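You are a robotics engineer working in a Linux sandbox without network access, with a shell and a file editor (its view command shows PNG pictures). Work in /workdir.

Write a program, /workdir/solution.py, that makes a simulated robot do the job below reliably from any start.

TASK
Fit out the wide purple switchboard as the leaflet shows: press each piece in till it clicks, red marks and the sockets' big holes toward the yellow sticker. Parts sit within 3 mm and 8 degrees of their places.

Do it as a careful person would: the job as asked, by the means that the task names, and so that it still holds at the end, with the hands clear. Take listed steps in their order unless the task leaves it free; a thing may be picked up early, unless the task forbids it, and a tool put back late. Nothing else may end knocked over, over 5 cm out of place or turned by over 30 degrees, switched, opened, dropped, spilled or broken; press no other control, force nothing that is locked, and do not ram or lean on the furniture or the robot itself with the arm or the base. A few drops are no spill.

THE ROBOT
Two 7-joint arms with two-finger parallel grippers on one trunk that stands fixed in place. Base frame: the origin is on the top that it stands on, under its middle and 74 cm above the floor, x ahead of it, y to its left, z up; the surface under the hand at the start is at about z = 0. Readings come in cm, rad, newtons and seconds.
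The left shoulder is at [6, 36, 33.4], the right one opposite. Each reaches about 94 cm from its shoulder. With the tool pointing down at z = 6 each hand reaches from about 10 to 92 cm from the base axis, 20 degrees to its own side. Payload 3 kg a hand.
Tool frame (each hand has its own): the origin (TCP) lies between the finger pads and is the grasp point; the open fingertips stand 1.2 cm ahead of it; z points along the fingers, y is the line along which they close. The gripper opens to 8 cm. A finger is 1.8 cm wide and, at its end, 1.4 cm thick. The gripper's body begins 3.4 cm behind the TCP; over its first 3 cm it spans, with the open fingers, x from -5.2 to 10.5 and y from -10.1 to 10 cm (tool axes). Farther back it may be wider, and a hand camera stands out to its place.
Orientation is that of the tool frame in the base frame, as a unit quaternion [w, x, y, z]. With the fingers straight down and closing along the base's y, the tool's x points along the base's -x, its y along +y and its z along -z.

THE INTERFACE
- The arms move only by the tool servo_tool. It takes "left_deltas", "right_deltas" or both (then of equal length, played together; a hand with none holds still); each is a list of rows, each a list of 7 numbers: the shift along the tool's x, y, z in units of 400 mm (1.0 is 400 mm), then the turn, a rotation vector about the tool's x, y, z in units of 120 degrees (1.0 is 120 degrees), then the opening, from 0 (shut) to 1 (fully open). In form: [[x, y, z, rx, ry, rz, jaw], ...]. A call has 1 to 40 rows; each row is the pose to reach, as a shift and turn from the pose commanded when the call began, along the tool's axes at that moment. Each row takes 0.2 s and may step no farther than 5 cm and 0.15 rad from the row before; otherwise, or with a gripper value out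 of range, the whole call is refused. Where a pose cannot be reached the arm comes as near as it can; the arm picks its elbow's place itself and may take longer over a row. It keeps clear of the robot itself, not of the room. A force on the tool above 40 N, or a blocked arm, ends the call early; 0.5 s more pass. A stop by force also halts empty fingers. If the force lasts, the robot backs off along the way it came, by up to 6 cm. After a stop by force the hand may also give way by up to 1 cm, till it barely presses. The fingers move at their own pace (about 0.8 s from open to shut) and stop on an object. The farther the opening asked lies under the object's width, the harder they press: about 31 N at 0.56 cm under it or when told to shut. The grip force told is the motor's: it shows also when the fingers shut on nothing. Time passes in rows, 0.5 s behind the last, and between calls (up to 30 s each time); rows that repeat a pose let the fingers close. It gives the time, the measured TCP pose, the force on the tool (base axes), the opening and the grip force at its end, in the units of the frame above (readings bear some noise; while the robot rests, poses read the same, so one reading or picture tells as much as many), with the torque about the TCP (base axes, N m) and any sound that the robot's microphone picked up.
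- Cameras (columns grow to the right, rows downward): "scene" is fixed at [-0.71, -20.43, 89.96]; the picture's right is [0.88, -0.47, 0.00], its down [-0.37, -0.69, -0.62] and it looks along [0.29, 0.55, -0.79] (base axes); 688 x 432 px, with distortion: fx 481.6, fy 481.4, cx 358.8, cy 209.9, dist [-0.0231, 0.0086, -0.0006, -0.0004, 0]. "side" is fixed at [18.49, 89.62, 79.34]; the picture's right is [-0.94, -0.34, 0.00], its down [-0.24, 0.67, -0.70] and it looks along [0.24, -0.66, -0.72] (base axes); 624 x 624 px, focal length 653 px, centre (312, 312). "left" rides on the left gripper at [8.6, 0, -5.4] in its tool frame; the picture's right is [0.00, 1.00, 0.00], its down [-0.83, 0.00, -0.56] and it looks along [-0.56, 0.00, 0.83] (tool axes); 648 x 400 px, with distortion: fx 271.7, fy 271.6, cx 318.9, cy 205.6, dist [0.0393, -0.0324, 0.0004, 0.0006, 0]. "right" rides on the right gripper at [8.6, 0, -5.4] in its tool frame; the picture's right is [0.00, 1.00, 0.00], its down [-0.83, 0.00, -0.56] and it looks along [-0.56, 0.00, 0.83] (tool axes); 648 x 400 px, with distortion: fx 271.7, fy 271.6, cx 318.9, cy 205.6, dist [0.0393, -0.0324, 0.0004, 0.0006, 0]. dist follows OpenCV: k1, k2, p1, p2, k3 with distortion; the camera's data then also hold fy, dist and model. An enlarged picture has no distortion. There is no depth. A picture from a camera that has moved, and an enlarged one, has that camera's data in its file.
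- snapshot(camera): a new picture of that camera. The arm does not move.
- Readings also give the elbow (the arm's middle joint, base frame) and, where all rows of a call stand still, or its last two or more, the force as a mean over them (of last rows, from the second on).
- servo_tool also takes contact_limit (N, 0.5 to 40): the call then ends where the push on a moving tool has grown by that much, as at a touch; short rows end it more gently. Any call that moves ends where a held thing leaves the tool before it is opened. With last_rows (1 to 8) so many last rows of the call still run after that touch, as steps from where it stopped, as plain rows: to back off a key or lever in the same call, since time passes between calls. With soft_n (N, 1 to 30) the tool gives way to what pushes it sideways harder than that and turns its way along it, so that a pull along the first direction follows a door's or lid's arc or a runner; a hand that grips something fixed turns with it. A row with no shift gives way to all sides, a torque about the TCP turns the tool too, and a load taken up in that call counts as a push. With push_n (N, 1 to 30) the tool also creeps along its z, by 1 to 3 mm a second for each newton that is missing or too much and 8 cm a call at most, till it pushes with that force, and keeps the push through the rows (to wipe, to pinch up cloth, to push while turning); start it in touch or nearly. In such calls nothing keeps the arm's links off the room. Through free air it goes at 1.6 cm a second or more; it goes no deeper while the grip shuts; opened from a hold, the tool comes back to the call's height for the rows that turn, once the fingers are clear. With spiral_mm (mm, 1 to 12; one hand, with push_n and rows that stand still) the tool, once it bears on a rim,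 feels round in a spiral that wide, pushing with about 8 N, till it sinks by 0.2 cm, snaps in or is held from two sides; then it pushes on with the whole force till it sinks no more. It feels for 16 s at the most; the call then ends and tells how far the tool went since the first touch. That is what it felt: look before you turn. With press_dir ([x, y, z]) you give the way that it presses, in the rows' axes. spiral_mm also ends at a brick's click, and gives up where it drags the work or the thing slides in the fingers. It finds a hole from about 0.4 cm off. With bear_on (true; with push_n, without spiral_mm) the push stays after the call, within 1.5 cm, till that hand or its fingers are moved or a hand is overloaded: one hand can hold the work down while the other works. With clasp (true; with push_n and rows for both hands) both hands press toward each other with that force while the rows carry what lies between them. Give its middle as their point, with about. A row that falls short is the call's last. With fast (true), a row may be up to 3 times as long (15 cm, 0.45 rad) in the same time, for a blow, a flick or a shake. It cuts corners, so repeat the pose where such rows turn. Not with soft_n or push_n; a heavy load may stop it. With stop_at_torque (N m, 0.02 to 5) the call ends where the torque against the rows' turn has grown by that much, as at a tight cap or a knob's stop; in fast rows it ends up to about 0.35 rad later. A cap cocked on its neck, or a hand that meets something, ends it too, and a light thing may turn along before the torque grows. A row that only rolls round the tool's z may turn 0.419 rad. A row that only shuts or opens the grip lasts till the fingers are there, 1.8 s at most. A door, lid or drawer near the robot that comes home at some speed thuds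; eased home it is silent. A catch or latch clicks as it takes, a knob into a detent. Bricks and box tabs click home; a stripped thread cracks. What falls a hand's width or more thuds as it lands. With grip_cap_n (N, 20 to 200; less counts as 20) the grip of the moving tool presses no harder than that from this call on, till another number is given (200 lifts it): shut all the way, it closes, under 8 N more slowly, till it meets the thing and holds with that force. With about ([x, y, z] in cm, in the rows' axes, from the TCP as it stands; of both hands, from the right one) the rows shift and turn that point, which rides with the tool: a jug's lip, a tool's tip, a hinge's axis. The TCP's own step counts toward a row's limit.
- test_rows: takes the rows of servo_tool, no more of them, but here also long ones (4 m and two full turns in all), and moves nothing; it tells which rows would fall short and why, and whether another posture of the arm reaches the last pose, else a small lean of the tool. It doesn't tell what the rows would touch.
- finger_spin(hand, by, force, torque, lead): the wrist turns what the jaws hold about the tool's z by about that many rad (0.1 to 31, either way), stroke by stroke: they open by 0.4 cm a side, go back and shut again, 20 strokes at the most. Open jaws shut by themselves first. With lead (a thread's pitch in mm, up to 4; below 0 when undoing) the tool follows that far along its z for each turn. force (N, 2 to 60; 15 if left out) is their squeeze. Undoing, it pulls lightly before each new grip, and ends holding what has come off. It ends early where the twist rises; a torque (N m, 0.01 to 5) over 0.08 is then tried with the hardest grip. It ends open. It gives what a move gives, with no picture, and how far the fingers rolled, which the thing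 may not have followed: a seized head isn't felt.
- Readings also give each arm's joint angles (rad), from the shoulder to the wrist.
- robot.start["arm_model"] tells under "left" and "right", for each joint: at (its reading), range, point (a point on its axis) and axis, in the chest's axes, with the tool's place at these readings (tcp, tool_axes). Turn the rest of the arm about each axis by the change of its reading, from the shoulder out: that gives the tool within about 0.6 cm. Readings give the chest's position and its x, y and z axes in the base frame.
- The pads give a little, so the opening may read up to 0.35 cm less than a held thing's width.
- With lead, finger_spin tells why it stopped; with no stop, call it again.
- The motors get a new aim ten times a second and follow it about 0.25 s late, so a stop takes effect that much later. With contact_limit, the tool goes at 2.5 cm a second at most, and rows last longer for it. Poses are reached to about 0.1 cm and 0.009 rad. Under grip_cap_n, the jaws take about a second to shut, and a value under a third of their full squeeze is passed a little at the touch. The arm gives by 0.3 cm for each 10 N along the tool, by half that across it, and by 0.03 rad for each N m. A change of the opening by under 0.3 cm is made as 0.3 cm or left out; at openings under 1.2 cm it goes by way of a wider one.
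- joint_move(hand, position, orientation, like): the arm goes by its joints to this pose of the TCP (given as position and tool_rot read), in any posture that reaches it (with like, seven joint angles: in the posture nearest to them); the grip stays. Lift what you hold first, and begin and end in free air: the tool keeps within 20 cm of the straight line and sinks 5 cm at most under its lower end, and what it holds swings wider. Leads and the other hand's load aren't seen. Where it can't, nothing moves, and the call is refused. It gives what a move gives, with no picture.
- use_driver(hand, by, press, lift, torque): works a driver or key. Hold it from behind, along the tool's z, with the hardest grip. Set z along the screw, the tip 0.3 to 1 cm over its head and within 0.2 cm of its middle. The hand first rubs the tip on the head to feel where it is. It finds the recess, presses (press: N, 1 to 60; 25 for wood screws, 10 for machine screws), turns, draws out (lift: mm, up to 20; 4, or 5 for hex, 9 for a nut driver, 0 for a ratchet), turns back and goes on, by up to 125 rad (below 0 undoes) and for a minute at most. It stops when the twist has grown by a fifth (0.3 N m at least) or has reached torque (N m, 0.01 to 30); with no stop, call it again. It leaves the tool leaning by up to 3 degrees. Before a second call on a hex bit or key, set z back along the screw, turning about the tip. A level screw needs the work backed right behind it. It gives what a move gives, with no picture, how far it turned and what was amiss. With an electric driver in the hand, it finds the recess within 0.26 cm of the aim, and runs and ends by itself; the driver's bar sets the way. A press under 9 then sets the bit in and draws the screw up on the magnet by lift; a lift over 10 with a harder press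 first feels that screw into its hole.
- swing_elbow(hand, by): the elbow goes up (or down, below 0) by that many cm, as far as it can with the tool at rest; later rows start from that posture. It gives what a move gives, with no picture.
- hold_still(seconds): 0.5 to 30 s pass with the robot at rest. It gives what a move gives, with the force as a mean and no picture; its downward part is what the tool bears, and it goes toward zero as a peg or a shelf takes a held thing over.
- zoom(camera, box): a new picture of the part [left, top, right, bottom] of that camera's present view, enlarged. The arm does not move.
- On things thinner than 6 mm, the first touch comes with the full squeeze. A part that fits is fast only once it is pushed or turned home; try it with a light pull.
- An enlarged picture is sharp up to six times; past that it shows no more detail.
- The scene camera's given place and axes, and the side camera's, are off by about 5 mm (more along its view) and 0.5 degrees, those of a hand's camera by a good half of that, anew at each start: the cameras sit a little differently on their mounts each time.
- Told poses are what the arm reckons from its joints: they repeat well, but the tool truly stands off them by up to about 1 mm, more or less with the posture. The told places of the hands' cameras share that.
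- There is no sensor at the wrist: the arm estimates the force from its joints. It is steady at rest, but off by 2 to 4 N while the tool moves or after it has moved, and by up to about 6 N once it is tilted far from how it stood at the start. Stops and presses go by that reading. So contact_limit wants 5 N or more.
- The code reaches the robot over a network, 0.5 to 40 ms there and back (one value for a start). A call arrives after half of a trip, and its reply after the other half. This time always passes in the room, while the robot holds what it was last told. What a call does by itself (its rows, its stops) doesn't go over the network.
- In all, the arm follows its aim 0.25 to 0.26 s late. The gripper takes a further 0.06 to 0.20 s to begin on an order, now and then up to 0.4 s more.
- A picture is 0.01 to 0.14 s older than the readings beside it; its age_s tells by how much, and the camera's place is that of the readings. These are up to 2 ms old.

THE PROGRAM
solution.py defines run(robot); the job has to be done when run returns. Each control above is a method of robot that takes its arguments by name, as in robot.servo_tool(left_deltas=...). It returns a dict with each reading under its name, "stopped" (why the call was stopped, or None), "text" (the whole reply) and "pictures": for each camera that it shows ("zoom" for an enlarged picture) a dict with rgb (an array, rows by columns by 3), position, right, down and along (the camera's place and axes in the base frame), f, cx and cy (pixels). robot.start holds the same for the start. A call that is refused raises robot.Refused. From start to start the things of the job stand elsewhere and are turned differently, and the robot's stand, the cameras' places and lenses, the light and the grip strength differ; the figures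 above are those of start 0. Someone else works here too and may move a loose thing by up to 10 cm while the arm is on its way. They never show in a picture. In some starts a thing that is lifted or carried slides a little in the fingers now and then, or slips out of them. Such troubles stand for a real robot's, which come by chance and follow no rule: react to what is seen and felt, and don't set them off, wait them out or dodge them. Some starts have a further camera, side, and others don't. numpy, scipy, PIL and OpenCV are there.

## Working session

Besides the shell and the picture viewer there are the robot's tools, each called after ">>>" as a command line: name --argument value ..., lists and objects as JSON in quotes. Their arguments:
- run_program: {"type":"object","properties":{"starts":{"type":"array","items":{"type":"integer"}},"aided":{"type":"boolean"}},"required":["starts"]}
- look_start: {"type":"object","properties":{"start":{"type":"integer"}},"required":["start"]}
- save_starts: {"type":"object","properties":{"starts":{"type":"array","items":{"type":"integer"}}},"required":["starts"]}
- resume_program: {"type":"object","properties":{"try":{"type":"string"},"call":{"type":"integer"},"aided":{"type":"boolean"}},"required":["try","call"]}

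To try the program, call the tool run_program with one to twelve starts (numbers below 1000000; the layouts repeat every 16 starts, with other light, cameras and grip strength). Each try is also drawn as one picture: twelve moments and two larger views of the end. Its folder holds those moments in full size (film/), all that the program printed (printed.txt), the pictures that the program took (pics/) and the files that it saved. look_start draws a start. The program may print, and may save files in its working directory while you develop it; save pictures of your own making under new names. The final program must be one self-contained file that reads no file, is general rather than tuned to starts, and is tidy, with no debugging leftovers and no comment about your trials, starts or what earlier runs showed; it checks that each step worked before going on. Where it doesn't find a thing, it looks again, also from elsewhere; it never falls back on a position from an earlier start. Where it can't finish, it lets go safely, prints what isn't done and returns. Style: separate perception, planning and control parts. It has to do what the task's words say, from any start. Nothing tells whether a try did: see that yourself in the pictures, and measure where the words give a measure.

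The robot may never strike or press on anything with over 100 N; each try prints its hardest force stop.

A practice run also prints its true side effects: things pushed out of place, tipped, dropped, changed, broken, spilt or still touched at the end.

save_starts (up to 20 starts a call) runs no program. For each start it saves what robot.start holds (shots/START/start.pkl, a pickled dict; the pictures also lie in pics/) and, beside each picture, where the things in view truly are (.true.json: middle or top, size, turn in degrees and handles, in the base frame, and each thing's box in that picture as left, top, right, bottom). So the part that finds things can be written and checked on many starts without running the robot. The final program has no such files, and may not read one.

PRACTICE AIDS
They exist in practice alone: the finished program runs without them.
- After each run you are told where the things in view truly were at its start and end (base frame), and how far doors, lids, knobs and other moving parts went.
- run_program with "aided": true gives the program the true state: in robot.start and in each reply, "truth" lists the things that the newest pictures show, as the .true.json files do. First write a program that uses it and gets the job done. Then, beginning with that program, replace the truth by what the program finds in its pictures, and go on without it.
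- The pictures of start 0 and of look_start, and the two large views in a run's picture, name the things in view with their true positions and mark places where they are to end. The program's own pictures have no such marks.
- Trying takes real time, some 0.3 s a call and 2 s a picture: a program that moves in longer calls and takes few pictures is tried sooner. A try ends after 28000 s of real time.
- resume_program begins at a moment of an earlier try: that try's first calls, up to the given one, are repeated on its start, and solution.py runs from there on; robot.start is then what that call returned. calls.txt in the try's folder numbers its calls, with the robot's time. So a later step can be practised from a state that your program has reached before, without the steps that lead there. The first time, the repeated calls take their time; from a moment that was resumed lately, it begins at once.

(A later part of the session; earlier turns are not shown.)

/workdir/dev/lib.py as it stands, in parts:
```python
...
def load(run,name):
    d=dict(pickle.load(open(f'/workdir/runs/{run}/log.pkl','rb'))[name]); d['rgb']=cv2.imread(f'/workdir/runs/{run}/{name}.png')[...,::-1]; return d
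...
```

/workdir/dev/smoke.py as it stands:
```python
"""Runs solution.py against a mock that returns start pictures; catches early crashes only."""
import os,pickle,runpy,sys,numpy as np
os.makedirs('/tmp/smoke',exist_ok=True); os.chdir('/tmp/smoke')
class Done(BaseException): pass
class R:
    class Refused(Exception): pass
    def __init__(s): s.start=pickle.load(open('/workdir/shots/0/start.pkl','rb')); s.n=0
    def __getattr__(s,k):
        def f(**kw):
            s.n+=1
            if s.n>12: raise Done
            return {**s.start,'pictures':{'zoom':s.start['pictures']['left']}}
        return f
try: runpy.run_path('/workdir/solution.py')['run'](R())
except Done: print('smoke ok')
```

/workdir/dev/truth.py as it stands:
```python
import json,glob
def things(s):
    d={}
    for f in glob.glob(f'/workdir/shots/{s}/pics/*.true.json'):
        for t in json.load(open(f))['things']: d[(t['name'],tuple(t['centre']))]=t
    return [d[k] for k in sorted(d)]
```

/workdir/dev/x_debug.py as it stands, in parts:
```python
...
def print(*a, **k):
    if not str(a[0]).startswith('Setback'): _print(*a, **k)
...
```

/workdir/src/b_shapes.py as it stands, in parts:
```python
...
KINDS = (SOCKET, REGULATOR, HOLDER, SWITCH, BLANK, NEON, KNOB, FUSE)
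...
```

>>> run_program --starts '[0,2,5,14,12,4]' --aided true

```text
start 0: the program ran to its end; ended at 535 s after 336 calls; force stops 0; side effects: none; picture: runs/021_start0/film.png
truly, at the start (base frame, cm): wide purple switchboard middle [37.7, 25.7, 2.5], turned -93.0 degrees; clip-in switch middle [21.5, 39.4, 1.1], turned 59.0 degrees; clip-in switch middle [47.3, 49.3, 1.1], turned -97.0 degrees; clip-in switch middle [23.5, 32.2, 1.1], turned 116.0 degrees; clip-in switch middle [15.0, 25.2, 1.1], turned -74.0 degrees; clip-in switch middle [34.8, 48.4, 1.1], turned -159.0 degrees; clip-in blank middle [59.0, 53.4, 0.9], turned -113.0 degrees; neon indicator middle [21.4, 17.1, 1.1], turned 142.0 degrees; clip-in socket middle [25.5, 2.1, 0.8], turned 50.0 degrees; clip-in socket middle [36.7, 4.8, 0.8], turned 32.0 degrees; fan regulator middle [10.4, 9.7, 2.0], turned 147.0 degrees; fuse holder middle [45.2, -4.4, 0.9], turned 110.0 degrees; regulator knob middle [21.8, 25.5, 0.9], turned -139.0 degrees; blue fuse middle [23.3, 11.0, 1.4], turned -75.0 degrees; switchboard leaflet middle [61.9, 24.5, 13.3], turned -90.0 degrees; yellow lamp dome middle [44.0, -15.0, 2.9], turned -90.0 degrees
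truly, at the end (base frame, cm): wide purple switchboard middle [37.7, 25.7, 2.5], turned -93.0 degrees; clip-in switch middle [20.6, 8.9, 1.3], turned 14.0 degrees; clip-in switch middle [26.7, 4.5, 1.1], turned 91.0 degrees; clip-in switch middle [29.6, 0.1, 1.1], turned 101.0 degrees; clip-in switch middle [37.3, -1.1, 1.1], turned -103.0 degrees; clip-in switch middle [17.4, -1.2, 1.1], turned 34.0 degrees; clip-in blank middle [33.6, 12.8, 5.9], turned -95.0 degrees; neon indicator middle [21.4, 17.1, 1.1], turned 142.0 degrees; clip-in socket middle [32.1, 8.1, 0.8], turned 140.0 degrees; clip-in socket middle [42.5, 31.6, 5.8], turned -113.0 degrees; fan regulator middle [36.2, 4.6, 2.4], turned 159.0 degrees; fuse holder middle [41.8, 38.6, 5.9], turned 117.0 degrees; regulator knob middle [44.9, 2.8, 0.9], turned -163.0 degrees; blue fuse middle [23.2, 11.7, 1.4], turned -89.0 degrees
Not fitted: socket, socket, regulator, fuse holder, switch, switch, switch, switch, switch, blank, neon indicator, knob, fuse.

start 2: the program ran to its end; ended at 633 s after 304 calls; force stops 0; side effects: none; picture: runs/021_start2/film.png
truly, at the start (base frame, cm): wide purple switchboard middle [36.5, 34.5, 2.5], turned -90.0 degrees; clip-in switch middle [44.0, 54.4, 1.1], turned 28.0 degrees; clip-in switch middle [21.5, 52.8, 1.1], turned -78.0 degrees; clip-in switch middle [17.2, 59.2, 1.1], turned -71.0 degrees; clip-in switch middle [47.8, 39.9, 1.1], turned 7.0 degrees; clip-in switch middle [35.7, 59.9, 1.1], turned 131.0 degrees; clip-in blank middle [47.5, 62.4, 0.9], turned 97.0 degrees; neon indicator middle [17.4, 9.3, 1.1], turned -173.0 degrees; clip-in socket middle [22.1, 35.4, 0.8], turned -174.0 degrees; clip-in socket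 middle [33.3, 11.8, 0.8], turned -154.0 degrees; fan regulator middle [44.3, 12.4, 2.0], turned 123.0 degrees; fuse holder middle [14.0, 21.3, 0.9], turned 159.0 degrees; regulator knob middle [20.8, 28.3, 0.9], turned 120.0 degrees; blue fuse middle [24.6, 47.5, 1.4], turned 1.0 degrees; yellow lamp dome middle [44.0, -5.0, 2.9], turned -90.0 degrees; switchboard leaflet middle [62.2, 34.0, 13.3], turned -90.0 degrees
truly, at the end (base frame, cm): wide purple switchboard middle [36.5, 34.5, 2.5], turned -90.0 degrees; clip-in switch middle [43.3, 54.4, 1.1], turned 27.0 degrees; clip-in switch middle [21.5, 52.8, 1.1], turned -78.0 degrees; clip-in switch middle [17.2, 59.2, 1.1], turned -71.0 degrees; clip-in switch middle [32.2, 31.0, 5.7], turned 90.0 degrees; clip-in switch middle [47.7, 50.8, 1.1], turned 146.0 degrees; clip-in blank middle [47.5, 62.4, 0.9], turned 97.0 degrees; neon indicator middle [49.7, 27.1, 1.1], turned 36.0 degrees; clip-in socket middle [39.5, 32.7, 4.6], turned -90.0 degrees; clip-in socket middle [39.5, 39.6, 4.6], turned -90.0 degrees; fan regulator middle [39.9, 25.9, 6.7], turned -87.0 degrees; fuse holder middle [38.0, 1.4, 0.9], turned 38.0 degrees; regulator knob middle [20.8, 28.3, 0.9], turned 120.0 degrees; blue fuse middle [33.9, 2.0, 0.9], turned 89.0 degrees
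Not fitted: regulator, fuse holder, switch, switch, switch, switch, switch, blank, neon indicator, knob, fuse.

start 5: the program ran to its end; ended at 607 s after 362 calls; force stops 0; side effects: none; picture: runs/021_start5/film.png
truly, at the start (base frame, cm): wide purple switchboard middle [36.5, 19.5, 2.5], turned -90.0 degrees; clip-in switch middle [23.7, 12.1, 1.1], turned -16.0 degrees; clip-in switch middle [29.9, 41.2, 1.1], turned 113.0 degrees; clip-in switch middle [38.0, 38.2, 1.1], turned 85.0 degrees; clip-in switch middle [44.6, 46.5, 1.1], turned 21.0 degrees; clip-in switch middle [22.1, 43.9, 1.1], turned 47.0 degrees; clip-in blank middle [37.8, 44.7, 0.9], turned 153.0 degrees; neon indicator middle [39.3, 1.2, 1.1], turned -66.0 degrees; clip-in socket middle [28.0, -9.0, 0.8], turned 71.0 degrees; clip-in socket middle [15.4, -0.7, 0.8], turned -59.0 degrees; fan regulator middle [27.5, 0.8, 2.0], turned -86.0 degrees; fuse holder middle [39.7, -8.7, 0.9], turned -80.0 degrees; regulator knob middle [16.9, 12.1, 0.9], turned 99.0 degrees; blue fuse middle [15.4, 27.3, 1.4], turned -33.0 degrees; switchboard leaflet middle [60.1, 19.5, 13.3], turned -87.0 degrees; long side middle [50.0, 61.0, 2.0], turned -2.0 degrees
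truly, at the end (base frame, cm): wide purple switchboard middle [36.5, 19.5, 2.5], turned -90.0 degrees; clip-in switch middle [33.2, 44.1, 1.1], turned 134.0 degrees; clip-in switch middle [28.3, 42.7, 1.1], turned 154.0 degrees; clip-in switch middle [18.1, 7.7, 1.1], turned -93.0 degrees; clip-in switch middle [34.1, 25.4, 6.1], turned -91.0 degrees; clip-in switch middle [22.1, 43.9, 1.1], turned 47.0 degrees; clip-in blank middle [33.7, 8.7, 5.9], turned 125.0 degrees; neon indicator middle [30.9, 38.0, 1.3], turned 19.0 degrees; clip-in socket middle [39.5, 24.6, 4.6], turned -90.0 degrees; clip-in socket middle [39.5, 17.7, 4.6], turned -90.0 degrees; fan regulator middle [39.5, 10.4, 4.6], turned -90.0 degrees; fuse holder middle [39.5, 30.3, 4.5], turned -90.0 degrees; regulator knob middle [18.0, -3.5, 1.3], turned -10.0 degrees; blue fuse middle [15.4, 27.3, 1.4], turned -33.0 degrees
Not fitted: switch, switch, switch, switch, switch, blank, neon indicator, knob, fuse.

start 14: the program ran to its end; ended at 565 s after 357 calls; force stops 1, the hardest at 40 N; side effects: none; picture: runs/021_start14/film.png
truly, at the start (base frame, cm): wide purple switchboard middle [31.5, 9.5, 2.5], turned -90.0 degrees; clip-in switch middle [31.3, 34.1, 1.1], turned -178.0 degrees; clip-in switch middle [57.1, 38.0, 1.1], turned -105.0 degrees; clip-in switch middle [39.4, 29.4, 1.1], turned -107.0 degrees; clip-in switch middle [17.9, 27.9, 1.1], turned 46.0 degrees; clip-in switch middle [24.1, 36.7, 1.1], turned 72.0 degrees; clip-in blank middle [43.0, 22.7, 0.9], turned -177.0 degrees; neon indicator middle [41.9, -21.8, 1.1], turned 72.0 degrees; clip-in socket middle [17.2, -12.4, 0.8], turned -69.0 degrees; clip-in socket middle [34.1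, -10.5, 0.8], turned 75.0 degrees; fan regulator middle [27.9, -19.8, 2.0], turned 144.0 degrees; fuse holder middle [41.7, -10.9, 0.9], turned -176.0 degrees; regulator knob middle [24.2, -12.1, 0.9], turned 15.0 degrees; blue fuse middle [14.7, -0.4, 1.4], turned -20.0 degrees; switchboard leaflet middle [56.9, 9.5, 13.3], turned -90.0 degrees; yellow lamp dome middle [39.0, -30.0, 2.9], turned -90.0 degrees
truly, at the end (base frame, cm): wide purple switchboard middle [31.9, 9.5, 2.5], turned -91.0 degrees; clip-in switch middle [27.9, 13.2, 4.7], turned -90.0 degrees; clip-in switch middle [26.8, 9.8, 6.1], turned -172.0 degrees; clip-in switch middle [27.9, 16.8, 4.7], turned -90.0 degrees; clip-in switch middle [45.1, -18.6, 1.1], turned -129.0 degrees; clip-in switch middle [30.6, 35.6, 1.1], turned -31.0 degrees; clip-in blank middle [27.8, -1.2, 5.4], turned 90.0 degrees; neon indicator middle [37.1, -10.9, 1.1], turned 99.0 degrees; clip-in socket middle [34.9, 14.6, 4.6], turned -91.0 degrees; clip-in socket middle [34.9, 7.7, 4.6], turned -91.0 degrees; fan regulator middle [34.8, 0.4, 4.6], turned -91.0 degrees; fuse holder middle [35.0, 20.3, 4.5], turned -90.0 degrees; regulator knob middle [21.0, -11.1, 1.3], turned 5.0 degrees; blue fuse middle [34.0, 20.7, 7.0], turned -76.0 degrees
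Not fitted: switch, switch, switch, blank, neon indicator, knob, fuse.

start 12: the program ran to its end; ended at 669 s after 388 calls; force stops 2, the hardest at 40 N; side effects: none; picture: runs/021_start12/film.png
truly, at the start (base frame, cm): wide purple switchboard middle [31.3, 11.6, 2.5], turned -94.0 degrees; clip-in switch middle [14.7, 6.2, 1.1], turned 67.0 degrees; clip-in switch middle [16.9, 23.8, 1.1], turned 122.0 degrees; clip-in switch middle [40.5, 33.3, 1.1], turned 8.0 degrees; clip-in switch middle [57.8, 36.6, 1.1], turned -52.0 degrees; clip-in switch middle [24.2, 35.6, 1.1], turned 59.0 degrees; clip-in blank middle [33.6, 33.4, 0.9], turned 156.0 degrees; neon indicator middle [16.7, -16.2, 1.1], turned -109.0 degrees; clip-in socket middle [2.6, -11.4, 0.8], turned 167.0 degrees; clip-in socket middle [12.5, 14.8, 0.8], turned 30.0 degrees; fan regulator middle [32.2, -11.0, 2.0], turned -22.0 degrees; fuse holder middle [31.0, -19.7, 0.9], turned 23.0 degrees; regulator knob middle [24.2, -14.8, 0.9], turned 28.0 degrees; blue fuse middle [7.9, 22.9, 1.4], turned 101.0 degrees; switchboard leaflet middle [56.9, 9.5, 13.3], turned -90.0 degrees; long side middle [45.0, 57.5, 2.0], turned 2.0 degrees
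truly, at the end (base frame, cm): wide purple switchboard middle [32.3, 11.7, 2.5], turned -94.0 degrees; clip-in switch middle [28.5, 15.5, 4.7], turned -93.0 degrees; clip-in switch middle [28.3, 11.9, 4.7], turned -94.0 degrees; clip-in switch middle [28.8, 19.1, 4.7], turned -94.0 degrees; clip-in switch middle [27.8, 4.7, 4.7], turned -94.0 degrees; clip-in switch middle [28.1, 8.3, 4.7], turned -94.0 degrees; clip-in blank middle [27.9, -12.4, 1.2], turned -31.0 degrees; neon indicator middle [38.4, -8.3, 1.1], turned -152.0 degrees; clip-in socket middle [35.2, 9.7, 4.6], turned -94.0 degrees; clip-in socket middle [35.6, 16.6, 4.6], turned -94.0 degrees; fan regulator middle [34.7, 2.4, 4.6], turned -94.0 degrees; fuse holder middle [36.0, 22.3, 4.5], turned 87.0 degrees; regulator knob middle [32.3, 2.5, 6.3], turned 73.0 degrees; blue fuse middle [9.2, 16.6, 1.4], turned 101.0 degrees
Not fitted: blank, neon indicator, knob, fuse.

start 4: the program ran to its end; ended at 518 s after 242 calls; force stops 0; side effects: none; picture: runs/021_start4/film.png
truly, at the start (base frame, cm): wide purple switchboard middle [31.5, 9.5, 2.5], turned -90.0 degrees; clip-in switch middle [3.2, 23.2, 1.1], turned -168.0 degrees; clip-in switch middle [50.0, 36.6, 1.1], turned -64.0 degrees; clip-in switch middle [42.7, 24.4, 1.1], turned -173.0 degrees; clip-in switch middle [10.0, 17.3, 1.1], turned -171.0 degrees; clip-in switch middle [24.7, 34.3, 1.1], turned -142.0 degrees; clip-in blank middle [33.3, 33.2, 0.9], turned -75.0 degrees; neon indicator middle [44.9, -20.4, 1.1], turned -105.0 degrees; clip-in socket middle [14.3, -14.1, 0.8], turned 138.0 degrees; clip-in socket middle [27.4, -11.5, 0.8], turned -15.0 degrees; fan regulator middle [40.4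, -10.0, 2.0], turned -105.0 degrees; fuse holder middle [30.5, -20.0, 0.9], turned 53.0 degrees; regulator knob middle [14.7, 7.0, 0.9], turned 34.0 degrees; blue fuse middle [20.2, 1.9, 1.4], turned 31.0 degrees; switchboard leaflet middle [56.9, 9.5, 13.3], turned -90.0 degrees; long side middle [45.0, 51.0, 2.0], turned -2.0 degrees
truly, at the end (base frame, cm): wide purple switchboard middle [31.5, 9.5, 2.5], turned -90.0 degrees; clip-in switch middle [3.2, 23.2, 1.1], turned -168.0 degrees; clip-in switch middle [50.0, 36.6, 1.1], turned -64.0 degrees; clip-in switch middle [42.7, 24.4, 1.1], turned -173.0 degrees; clip-in switch middle [10.0, 17.3, 1.1], turned -171.0 degrees; clip-in switch middle [24.7, 34.3, 1.1], turned -142.0 degrees; clip-in blank middle [33.3, 33.2, 0.9], turned -75.0 degrees; neon indicator middle [44.9, -20.4, 1.1], turned -105.0 degrees; clip-in socket middle [34.5, 14.6, 4.6], turned -90.0 degrees; clip-in socket middle [34.7, -8.3, 0.8], turned -153.0 degrees; fan regulator middle [40.7, -10.1, 2.0], turned -103.0 degrees; fuse holder middle [30.5, -20.0, 0.9], turned 53.0 degrees; regulator knob middle [14.7, 7.0, 0.9], turned 34.0 degrees; blue fuse middle [20.2, 1.9, 1.4], turned 31.0 degrees
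Not fitted: socket, regulator, fuse holder, switch, switch, switch, switch, switch, blank, neon indicator, knob, fuse.
```

```bash
cd /workdir; for s in 0 2 5 14 12 4; do echo "== $s"; grep -E "SETBACK|NOT SEEN|Trace" runs/021_start$s/debug.txt | cut -c1-110 | head -12; done; cd dev; python3 - <<'EOF'
from lib import *
for s in (0,2,5,14,12,4):
    f=f'../runs/021_start{s}/drops.pkl'
    if os.path.exists(f):
        print(s,[(KINDS[d['kind']].name[:4],str(d['mode'])[0],d['truth']['tilt'],d['truth']['foot_top_z'][0],len(d['close'])) for d in pickle.load(open(f,'rb'))])
EOF
```

```text
== 0
== 2
[  30 t  65.6 r  101] !!!!!! SETBACK the fingers did not close on the socket
[ 173 t 304.9 r  388] !!!!!! SETBACK the left arm finds no free way
[ 177 t 309.9 r  395] !!!!!! SETBACK gone
[ 216 t 372.0 r  458] !!!!!! SETBACK the fingers met something beside the switch
[ 243 t 442.6 r  551] NOT SEEN
[ 260 t 476.1 r  590] !!!!!! SETBACK the left arm finds no free way
[ 267 t 519.6 r  669] !!!!!! SETBACK the fingers met something beside the switch
[ 274 t 531.5 r  680] !!!!!! SETBACK the fingers met something beside the switch
[ 281 t 543.4 r  695] !!!!!! SETBACK the fingers met something beside the switch
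[ 288 t 555.1 r  706] !!!!!! SETBACK the fingers met something beside the switch
[ 300 t 595.6 r  762] !!!!!! SETBACK the left arm finds no free way
== 5
[  23 t  49.0 r   93] !!!!!! SETBACK the fingers did not close on the socket
[ 216 t 377.5 r  510] !!!!!! SETBACK the left arm finds no free way
[ 221 t 384.7 r  517] !!!!!! SETBACK gone
[ 227 t 399.1 r  531] !!!!!! SETBACK gone
[ 324 t 544.8 r  701] !!!!!! SETBACK gone
[ 334 t 564.5 r  720] !!!!!! SETBACK the left hand does not reach the switch
[ 338 t 569.9 r  727] !!!!!! SETBACK the switch has to be taken in another way
[ 345 t 579.7 r  741] !!!!!! SETBACK the left hand does not reach the switch
[ 351 t 589.8 r  755] !!!!!! SETBACK the left hand does not reach the switch
[ 358 t 599.8 r  766] !!!!!! SETBACK the left hand does not reach the switch
== 14
[ 356 t 562.9 r  721] NOT SEEN
== 12
[ 379 t 652.5 r  787] !!!!!! SETBACK the right arm finds no free way
[ 383 t 661.1 r  799] !!!!!! SETBACK gone
== 4
[  24 t  52.0 r   97] !!!!!! SETBACK a part slipped out of the left hand
[ 100 t 211.8 r  331] !!!!!! SETBACK no socket is to be seen where it can be taken
[ 147 t 314.5 r  507] !!!!!! SETBACK no socket is to be seen where it can be taken
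[ 194 t 415.2 r  673] !!!!!! SETBACK no socket is to be seen where it can be taken
[ 241 t 509.7 r  813] !!!!!! SETBACK no socket is to be seen where it can be taken
0 [('sock', 'b', 0, 5.0, 4), ('sock', 't', 180, 0.0, 4), ('regu', 't', 67, -0.9, 4), ('fuse', 'b', 0, 5.0, 4), ('swit', 't', 180, 0.0, 4), ('swit', 't', 0, 0.0, 4), ('swit', 't', 0, 0.0, 4), ('swit', 't', 77, -0.3, 4), ('swit', 't', 180, 0.0, 4), ('blan', 'l', 0, 5.0, 4), ('knob', 't', 0, 0.0, 4)]
2 [('regu', 'l', 32, 3.0, 4), ('fuse', 't', 180, 0.0, 4), ('swit', 'l', 180, 4.6, 4)]
5 [('swit', 'b', 0, 0.0, 4), ('swit', 't', 0, 0.0, 4), ('blan', 'b', 0, 5.0, 4), ('neon', 'b', 77, -0.3, 4), ('knob', 'b', 90, -0.3, 4)]
14 [('swit', 'b', 172, 4.6, 4), ('swit', 't', 0, 0.0, 4), ('swit', 't', 180, 0.0, 4), ('blan', 'b', 17, 3.7, 4), ('neon', 't', 0, 0.0, 4), ('knob', 't', 90, -0.1, 4)]
12 [('blan', 'b', 77, -0.3, 4), ('neon', 't', 180, 0.0, 4), ('knob', 'b', 180, 5.4, 4)]
```

```bash
cd /workdir; ls; ls dev src; wc -l src/*.py; cat dev/mk.sh
```

```text
__pycache__
dev
pics
runs
shots
show.py
solution.py
src
start0
dev:
base.py
cal.py
ed.py
geo1.py
k1.py
k2.py
k3.py
kin.py
lib.py
mk.sh
mont.py
mount0.pkl
mount1.pkl
plan16.sh
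smoke.py
t1.py
t10.py
t11.py
t12.py
t13.py
t14.py
t15.py
t16.py
t17.py
t18.py
t19.py
t2.py
t20.py
t21.py
t22.py
t23.py
t24.py
t25.py
t26.py
t27.py
t28.py
t29.py
t3.py
t4.py
t5.py
t6.py
t7.py
t8.py
t9.py
truth.py
x_clear.py
x_debug.py
x_drop.py
x_survey.py
xbase.py

src:
a_geometry.py
b_shapes.py
c_world.py
d_edges.py
e_find.py
f_reach.py
g_plan.py
h_hand.py
i_job.py
  102 src/a_geometry.py
  295 src/b_shapes.py
   33 src/c_world.py
  188 src/d_edges.py
  274 src/e_find.py
   95 src/f_reach.py
  415 src/g_plan.py
  132 src/h_hand.py
  357 src/i_job.py
 1891 total
cd /workdir; if [ "$1" = final ]; then cat src/*.py > solution.py; else cat src/*.py dev/x_debug.py $* > solution.py; fi; python3 -m py_compile solution.py; wc -l solution.py
python3 -m pyflakes solution.py 2>/dev/null | head -5; python3 dev/smoke.py | cut -c1-100
```

```bash
cd /workdir; cat src/a_geometry.py src/b_shapes.py src/c_world.py
```

```text
"""Fits out the wide purple switchboard in the order of its leaflet.

The file has five parts: geometry, the shapes of the things, perception, planning and control.
Lengths are in cm, angles in rad, and poses are 4 x 4 matrices in the base frame unless named otherwise.
"""
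import contextlib
import functools
import itertools
from dataclasses import dataclass, field, replace

import cv2
import numpy as np
from scipy.ndimage import gaussian_filter1d
from scipy.spatial.distance import cdist
from scipy.spatial.transform import Rotation

# ======================================================================================================
# Geometry
# ======================================================================================================

X, Y, Z = np.eye(3)
DEG = np.pi / 180


def rot(axis, angle):
    """Rotation matrices about coordinate axis 0, 1 or 2; angle may be an array."""
    angle = np.asarray(angle, float)
    i, j = (axis + 1) % 3, (axis + 2) % 3
    matrix = np.zeros(angle.shape + (3, 3))
    matrix[..., axis, axis] = 1
    matrix[..., i, i] = matrix[..., j, j] = np.cos(angle)
    matrix[..., j, i] = np.sin(angle)
    matrix[..., i, j] = -np.sin(angle)
    return matrix


def pose(point=(0, 0, 0), turn=np.eye(3)):
    matrix = np.eye(4)
    matrix[:3, :3], matrix[:3, 3] = turn, point
    return matrix


def level(point, yaw):
    return pose(point, rot(2, yaw))


def raised(frame, height):
    return pose(Z * height) @ frame


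def inverse(frame):
    return pose(-frame[:3, :3].T @ frame[:3, 3], frame[:3, :3].T)


def carry(frame, points):
    return np.asarray(points) @ frame[:3, :3].T + frame[:3, 3]


def unit(vectors):
    return vectors / np.maximum(np.linalg.norm(vectors, axis=-1, keepdims=True), 1e-12)


def rotvec(turn):
    return Rotation.from_matrix(turn).as_rotvec()


def turned(vector):
    return Rotation.from_rotvec(vector).as_matrix()


def yaw_of(frame):
    return np.arctan2(frame[1, 0] - frame[0, 1], frame[0, 0] + frame[1, 1])


def tilt_of(frame):
    return np.arccos(np.clip(frame[2, 2], -1, 1))


def apart(a, b):
    """Distance and angle between two poses."""
    return np.linalg.norm(a[:3, 3] - b[:3, 3]), np.linalg.norm(rotvec(a[:3, :3].T @ b[:3, :3]))


def between(a, b, share):
    """The pose that far along the straight way from a to b."""
    return pose(a[:3, 3] + share * (b[:3, 3] - a[:3, 3]), a[:3, :3] @ turned(share * rotvec(a[:3, :3].T @ b[:3, :3])))


def span(reach, step):
    """Evenly spaced values from -reach to reach, with zero among them."""
    count = int(round(reach / step))
    return np.arange(-count, count + 1) * step


def grid(*axes):
    return np.stack(np.meshgrid(*axes, indexing="ij"), -1).reshape(-1, len(axes)).astype(float)


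def downward(yaw, pitch=0.0):
    """Tool orientation with the fingers down; a positive pitch lifts the hand's camera."""
    return rot(2, yaw) @ rot(1, pitch) @ np.diag([-1.0, 1.0, -1.0])


# ======================================================================================================
# The shapes of the things
# ======================================================================================================

# A tint weighs red, green and blue so that a surface scores higher than what usually lies around it.
PALE = np.array([-0.2, 1.0, -0.1])
DARK = np.array([-0.3, -0.4, -0.3])
RED = np.array([1.0, -1.0, 0.0])
BLUE = np.array([-1.0, 0.0, 1.0])
PURPLE = np.array([0.3, -1.0, 0.8])
YELLOW = np.array([0.5, 0.5, -1.0])


class Shape:
    """A rigid thing as boxes, which hide and block, and as samples along the edges that a picture shows."""

    def __init__(self):
        self.boxes = np.zeros((0, 2, 3))
        self.edges = np.zeros((0, 19))

    def edge(self, point, along, faces, tint, radius=0.0, printed=False, weight=1.0):
        """One sample: faces are the normals of the two faces that meet there, radius is their rounding."""
        row = np.r_[point, along, faces[0], faces[1], tint, radius, printed, weight, len(self.boxes)]
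        self.edges = np.vstack([self.edges, row])

    def line(self, start, end, faces, tint, step=0.25, **kind):
        start, end = np.asarray(start, float), np.asarray(end, float)
        count = max(2, int(np.linalg.norm(end - start) / step))
        for share in (np.arange(count) + 0.5) / count:
            self.edge(start + share * (end - start), unit(end - start), faces, tint, **kind)
        return self

    def solid(self, centre, size):
        self.boxes = np.concatenate([self.boxes, [[centre, np.divide(size, 2)]]])
        return self

    def add(self, other, shift):
        edges = other.edges.copy()
        edges[:, :3] += shift
        edges[:, -1] += len(self.boxes)
        self.edges = np.vstack([self.edges, edges])
        self.boxes = np.concatenate([self.boxes, other.boxes + [shift, (0, 0, 0)]])
        return self

    def only(self, keep):
        """The same thing with some of its edges."""
        shape = Shape()
        shape.boxes, shape.edges = self.boxes, self.edges[keep]
        return shape

    def box(self, size, bottom, top, tint, radius=0.1, **kind):
        centre = Z * (bottom + top) / 2
        core = np.array([size[0], size[1], top - bottom]) / 2 - radius
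        for axis, s, t in itertools.product(range(3), (-1, 1), (-1, 1)):
            along, one, other = np.roll(np.eye(3), -axis, axis=0)
            middle = centre + core * (s * one + t * other)
            if core[axis] > 0.25:
                reach = (core[axis] - 0.05) * along
                self.line(middle - reach, middle + reach, (s * one, t * other), tint, radius=radius, **kind)
        return self.solid(centre, (size[0], size[1], top - bottom))

    def cylinder(self, radius, bottom, top, tint, rounding):
        for angle in np.arange(0, 2 * np.pi, 0.18 / radius):
            out, along = rot(2, angle).T[:2]
            self.edge((radius - rounding) * out + (top - rounding) * Z, along, (out, Z), tint, rounding)
            if bottom == 0:
                self.edge(radius * out, along, (out, -Z), tint)
        for s, t in itertools.product((-1, 1), (-1, 1)):
            self.line(Z * (bottom + 0.1), Z * (top - 0.25), (s * X, t * Y), tint, step=0.15, radius=radius)
        return self.solid(Z * (bottom + top) / 2, (1.7 * radius, 1.7 * radius, top - bottom))

    def rectangle(self, centre, size, tint, hole=False, **kind):
        """A mark of this tint on a top face, or a hole in a face of this tint."""
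        half = np.array([size[0], size[1], 0]) / 2
        for out in (X, Y, -X, -Y):
            along = np.cross(Z, out)
            middle, reach = centre + half * out, 0.85 * half * along
            self.line(middle - reach, middle + reach, (-out if hole else out, Z), tint, printed=not hole, **kind)
        return self

    def bore(self, centre, radius):
        for angle in np.arange(8) * np.pi / 4:
            out, along = rot(2, angle).T[:2]
            self.edge(centre + radius * out, along, (out, Z), DARK, printed=True, weight=0.5)
        return self


PLATE = 0.35
NARROW, SQUARE = (2.7, 5.8), (5.6, 5.4)


def plated(size, top, body_tint=PALE):
    body = (2.2, 3.6) if size == NARROW else (3.8, 3.8)
    return Shape().box(body, 0, top - PLATE, body_tint).box(size, top - PLATE, top, PALE)


def socket_shape():
    shape = plated(SQUARE, 1.6).bore(np.array([0, 1.14, 1.6]), 0.28)
    for side, (x, y, radius) in itertools.product((-1, 1), ((0.86, -0.33, 0.22), (0.9, -1.18, 0.2), (2.37, 0, 0.18))):
        shape.bore(np.array([side * x, y, 1.6]), radius)
    return shape


def regulator_shape():
    shape = plated(SQUARE, 2.75, DARK).rectangle(np.array([0, 2.09, 2.76]), (0.84, 0.84), RED, step=0.15)
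    return shape.cylinder(0.3, 2.75, 3.95, YELLOW, 0.1)


def holder_shape():
    return plated(NARROW, 1.7).rectangle(Z * 1.7, (1.27, 2.67), PALE, hole=True)


def switch_shape():
    shape = plated(NARROW, 1.7).bore(np.array([0, 2.4, 1.7]), 0.195).bore(np.array([0, -2.4, 1.7]), 0.195)
    notched = (shape.edges[:, 2] < 0.2) & (abs(shape.edges[:, 4]) > 0.5) & (abs(abs(shape.edges[:, 1]) - 0.85) < 0.5)
    shape.edges = shape.edges[~notched]
    shape.rectangle(np.array([0, 1.04, 2.1]), (1.22, 0.46), RED, step=0.15)
    return shape.solid(Z * 1.9, (1.55, 2.7, 0.4))


def neon_shape():
    return plated(NARROW, 1.7).box((1.9, 3.8), 1.7, 2.2, RED, 0.2)


def knob_shape():
    shape = Shape().cylinder(1.3, 0, 1.8, DARK, 0.15)
    return shape.rectangle(np.array([0, 0.66, 1.81]), (0.4, 1.16), RED, step=0.1)


def fuse_shape():
    return Shape().box((1.2, 2.6), 0, 1.3, YELLOW, 0.05, weight=0.5).box((1.8, 3.6), 1.3, 2.7, BLUE, 0.2)


@dataclass(eq=False)
class Kind:
    """A kind of part. Its frame has the origin under its middle and y toward its mark."""
    name: str
    shape: Shape
    size: tuple        # of the face that the fingers hold
    top: float         # height of that face
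    sink: float        # how far the part goes into its place
    marked: bool       # whether it has a right way round
    straddle: float    # opening of the fingers that press it home
    crown: float       # height of what they press on
    grip: float        # height of the point that is held
    spots: dict        # points on its top, by their colour, that tell its kind and which way it lies

    def body(self):
        """Its shape without the marks, which are less exact than the outline."""
        return self.shape.only((self.shape.edges[:, 16] == 0) | (self is KNOB))

    def silhouette(self):
        """The body as it shows against any background."""
        shape = self.body.only(np.arange(len(self.body.edges)))
        shape.edges[:, 12:15] *= shape.edges[:, 16:17]
        return shape

    @property
    def foot(self):
        """Size and height of where the fingers hold it from behind."""
        centre, half = self.shape.boxes[0]
        return (self.size if self is KNOB else tuple(2 * half[:2])), min(2 * centre[2] - 1.1, 1.0)

    def turns(self):
        """The turns under which its outline stays the same but its marks do not."""
        count = (12 if self is KNOB else 4 if self.size == SQUARE else 2) if self.marked else 1
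        return [level((0, 0, 0), 2 * np.pi * i / count) for i in range(count)]

    def bounds(self, frame, margin=0.0):
        x, y = np.divide(self.size, 2) + margin
        return carry(frame, grid((-x, x), (-y, y), (0, self.crown)))


SOCKET = Kind("socket", socket_shape(), SQUARE, 1.6, 1.25, True, 1.6, 1.6, 1.42, {
    "dark": grid([0], [1.14], [1.6]).tolist() + grid((-0.88, 0.88), (-0.33, -1.18), [1.6]).tolist(),
    "pale": grid((-1.7, 1.7), (-1.9, 1.9), [1.6]).tolist() + grid([0], (-1.14, 0, 2.09), [1.6]).tolist()})
REGULATOR = Kind("regulator", regulator_shape(), SQUARE, 2.75, 2.4, True, 2.0, 2.75, 2.57, {
    "red": [(0, 2.09, 2.76)], "pale": grid((-2.2, 2.2), (-2.1, 2.1), [2.75])})
PLATE_ENDS = grid((-0.75, 0.75), (-2.45, 2.45), [1.7]).tolist()
HOLDER = Kind("fuse holder", holder_shape(), NARROW, 1.7, 1.35, False, 2.6, 1.7, 1.52, {
    "dark": grid([0], (-0.5, 0, 0.5), [1.7]), "pale": PLATE_ENDS})
SWITCH = Kind("switch", switch_shape(), NARROW, 1.7, 1.35, True, 3.4, 1.7, 1.52, {
    "red": grid((-0.3, 0.3), [1.04], [2.1]), "pale": PLATE_ENDS + grid([0], (-0.9, 0), [2.1]).tolist()})
BLANK = Kind("blank", plated(NARROW, 1.7), NARROW, 1.7, 1.35, False, 1.6, 1.7, 1.52, {
    "pale": PLATE_ENDS + grid([0], span(2.4, 0.1), [1.7]).tolist() + grid(span(1, 0.1), [0], [1.7]).tolist()})
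NEON = Kind("neon indicator", neon_shape(), NARROW, 1.7, 1.35, False, 0, 2.2, 1.52, {
    "red": grid(span(0.9, 0.1), [0], [2.15]), "pale": grid((-0.75, 0.75), (-2.6, 2.6), [1.7])})
KNOB = Kind("knob", knob_shape(), (2.6, 2.6), 1.8, 1.18, True, 0, 1.8, 1.35, {
    "red": grid([0], (0.45, 0.9), [1.81]), "grey": grid((-0.7, 0.7), (-0.4, 0.5), [1.8]).tolist() + [(0, -0.7, 1.8)]})
FUSE = Kind("fuse", fuse_shape(), (1.8, 3.6), 2.7, 1.3, False, 0, 2.7, 2.25, {
    "blue": grid((-0.4, 0.4), (-1.2, 0, 1.2), [2.7])})
KINDS = (SOCKET, REGULATOR, HOLDER, SWITCH, BLANK, NEON, KNOB, FUSE)

# The board's frame has its origin in the middle of its top and y toward the sticker.
BOARD_SIZE = (28.0, 16.0, 5.0)
STICKER = np.array([0, 7.07, 0.0])


@dataclass(eq=False)
class Place:
    """Where a part belongs: the middle of its underside, in the board's frame."""
    kind: Kind
    point: tuple
    on: Kind = None    # the part that takes it, if not the board itself


LEAFLET_STEPS = [
    [Place(SOCKET, (-5.1, 3, -1.25)), Place(SOCKET, (1.8, 3, -1.25))],
    [Place(REGULATOR, (9.1, 3, -2.4)), Place(HOLDER, (-10.8, 3, -1.35))],
    [Place(SWITCH, (3.6 * i, -4, -1.35)) for i in range(-2, 3)],
    [Place(BLANK, (10.8, -4, -1.35)), Place(NEON, (-10.8, -4, -1.35))],
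    [Place(KNOB, (9.1, 3, 0.37), REGULATOR), Place(FUSE, (-10.8, 3, -0.95), HOLDER)],
]
PLACES = [place for step in LEAFLET_STEPS for place in step]


def board_shape():
    shape = Shape().rectangle(STICKER, (6.02, 1.12), YELLOW, step=0.4)
    for place in PLACES:
        if place.on is None:
            size = (2.27, 3.67) if place.kind.size == NARROW else (3.87, 3.87)
            shape.rectangle(np.array([place.point[0], place.point[1], 0]), size, -PURPLE, step=0.3)
    for out in (X, Y, -X, -Y):
        half, along = np.divide(BOARD_SIZE, 2), np.cross(Z, out)
        shape.line(half * out - (half - 1) * along, half * out + (half - 1) * along, (out, Z), PURPLE, step=0.6)
    return shape.solid(-Z * BOARD_SIZE[2] / 2, BOARD_SIZE)


BOARD = board_shape()


@functools.cache
def assembly(places):
    """The board with these places filled."""
    shape = Shape().add(BOARD, (0, 0, 0))
    for place in places:
        part = place.kind.shape
        shape.add(part.only(abs(part.edges[:, 2] - place.kind.top) < 0.11), place.point)
    return shape


# The leaflet leans back; its frame has the origin in the middle of its foot line and y up the sheet.
LEAFLET_SIZE, LEAFLET_SLOPE = (42.0, 32.8), 54 * DEG
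LEAFLET = Shape().rectangle(Y * LEAFLET_SIZE[1] / 2, LEAFLET_SIZE, PALE, step=0.8)
LEAFLET.solid((0, LEAFLET_SIZE[1] / 2, -10), (*LEAFLET_SIZE, 20))

# The hand, in the tool's frame.
TIP, FULL_OPENING, CAMERA_SLANT = 1.3, 8.0, 34.23 * DEG
CAMERA = pose((8.62, 0, -5.42), rot(1, -CAMERA_SLANT) @ rot(2, np.pi / 2))


def pad_shape(opening):
    """Those edges of the fingers' black pads that the hand's camera sees."""
    shape, half, back, front = Shape(), 0.837, -0.508, 1.055
    for side in (-1, 1):
        seam, heel, near, far = side * (opening / 2 + np.array([0.973, 0.827, 0.25, 0.65]))
        shape.line((half, seam, -0.4), (half, seam, 0.7), (side * Y, X), DARK, step=0.06, printed=True)
        shape.line((-0.7, heel, back), (0.7, heel, back), (side * Y, -Z), DARK, step=0.1, printed=True)
        shape.line((half, near, front), (half, far, front), (Z, X), DARK, step=0.04, printed=True)
        shape.line((-half, near, back), (-half, far, back), (-X, -Z), DARK, step=0.04, printed=True)
    return shape


def finger_boxes(opening):
    """Each finger as three boxes that grow thicker toward the hand."""
    rows = [(0.35, 1.8, 0.2, 1.5, 1.9), (-1.05, 2.0, 0.8, 1.95, 0.9), (-2.45, 2.1, 0.9, 2.5, 1.9)]
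    return np.array([[(0, side * (opening + inner + outer) / 2, z), (width / 2, (outer - inner) / 2, length / 2)]
                     for side in (-1, 1) for z, width, inner, outer, length in rows])


HAND_BOXES = (Shape().solid((0, 0, -5), (4.2, 20.4, 3.2)).solid((0, 0, -8.6), (6.4, 20.8, 4.4))
              .solid((8.8, 0, -6.9), (3.6, 3.4, 4.4)).solid((5, 0, -9.5), (8, 3.6, 3))
              .solid((-3.9, 0, -5.9), (2.7, 3.4, 4.2)).boxes)

# The arm stretched upward from its shoulder: the three spans between its joints, and balls that cover its links
# (link, x, y, z, radius). Link 0 is the foot. Round the foot and the wrist the robot keeps more room than they take.
UPPER_ARM, FOREARM, WRIST = np.array([[8.25, 0, 31.6], [-8.25, 0, 38.4], [-8.8, 0, 20.7]])
ARM_BALLS = np.array([
    (0, 0, 0, -30, 7.8), (0, 0, 0, -23.4, 8.9), (0, -8, 0, -29, 8.5),
    (1, 0, -8, 0, 5.8), (1, 0, -3, 0, 5.8), (1, 0, -2, -7, 5.8), (1, 0, 0, -12, 5.8), (1, 0, 0, -17, 5.8),
    (2, 0, 3, 0, 5.8), (2, 0, 8, 0, 5.8), (2, 0, 2, 7, 5.8), (2, 0, 0, 12, 5.8), (2, 0, 0, 17, 5.8),
    (3, 0, 0, 21.6, 5.8), (3, 2, 1, 26, 5.5), (3, 8.2, 6, 31.6, 6.3), (3, 8.2, 2, 31.6, 6.3),
    (4, 8.2, -2, 31.6, 6.3), (4, 8.2, -6, 31.6, 6.3), (4, 0, 0, 41.1, 5.8), (4, 2, -1, 37, 5.5),
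    (5, 0, 0, 47, 5.8), (5, 0, 4.5, 52, 5), (5, 0, 8, 57, 3.7), (5, 0, 9, 62, 3.7), (5, 0, 5, 70, 5.6), (5, 0, 8, 70, 5.2),
    (6, 0, 0, 70, 8), (6, -8.8, 0, 66, 5.2), (6, -8.8, 0, 71, 5), (7, -8.8, 0, 77, 4.8)])
FOOT = Shape().solid((-3, 0, -21), (20, 14, 25)).boxes

# What stands fixed round the work: the top, the camera's mast, and the sides of the cell.
FIXTURES = (Shape().solid((0, 0, -10), (400, 400, 20)).solid((0, 0, 2), (9, 9, 4)).solid((0, 0, 6), (5, 5, 6))
            .solid((-2.5, 0, 9.7), (19, 5.5, 2)).solid((-4.5, 0, 25), (11, 5, 30)).solid((-12, 0, 70), (16, 5, 60))
            .solid((-15, -10, 92), (36, 28, 10)).solid((0, -110, 50), (400, 100, 200))
            .solid((0, 145, 50), (400, 100, 200)).solid((-80, 0, 50), (100, 400, 200)).boxes)


@dataclass(eq=False)
class Part:
    kind: Kind
    frame: np.ndarray
    score: float = 1.0      # how well its outline and colours were seen
    outline: float = 1.0    # how well its outline alone was

    @property
    def stray(self):
        """Whether it lies any other way than upright on the top."""
        return tilt_of(self.frame) > 3 * DEG or abs(self.frame[2, 3]) > 0.3

    def covers(self, point, margin):
        return (abs(carry(inverse(self.frame), point)[:2]) < np.divide(self.kind.size, 2) + margin).all()


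@dataclass
class World:
    """What the program knows of the room."""
    board: np.ndarray = None
    leaflets: list = field(default_factory=list)
    loose: list = field(default_factory=list)
    fitted: list = field(default_factory=list)
    clutter: np.ndarray = field(default_factory=lambda: np.zeros((0, 3)))

    def large_things(self):
        things = [(leaflet, LEAFLET.boxes) for leaflet in self.leaflets]
        return things + ([(self.board, assembly(tuple(self.fitted)).boxes)] if self.board is not None else [])

    def small_things(self, without=()):
        return [(part.frame, part.kind.shape.boxes) for part in self.loose if part not in without]
```

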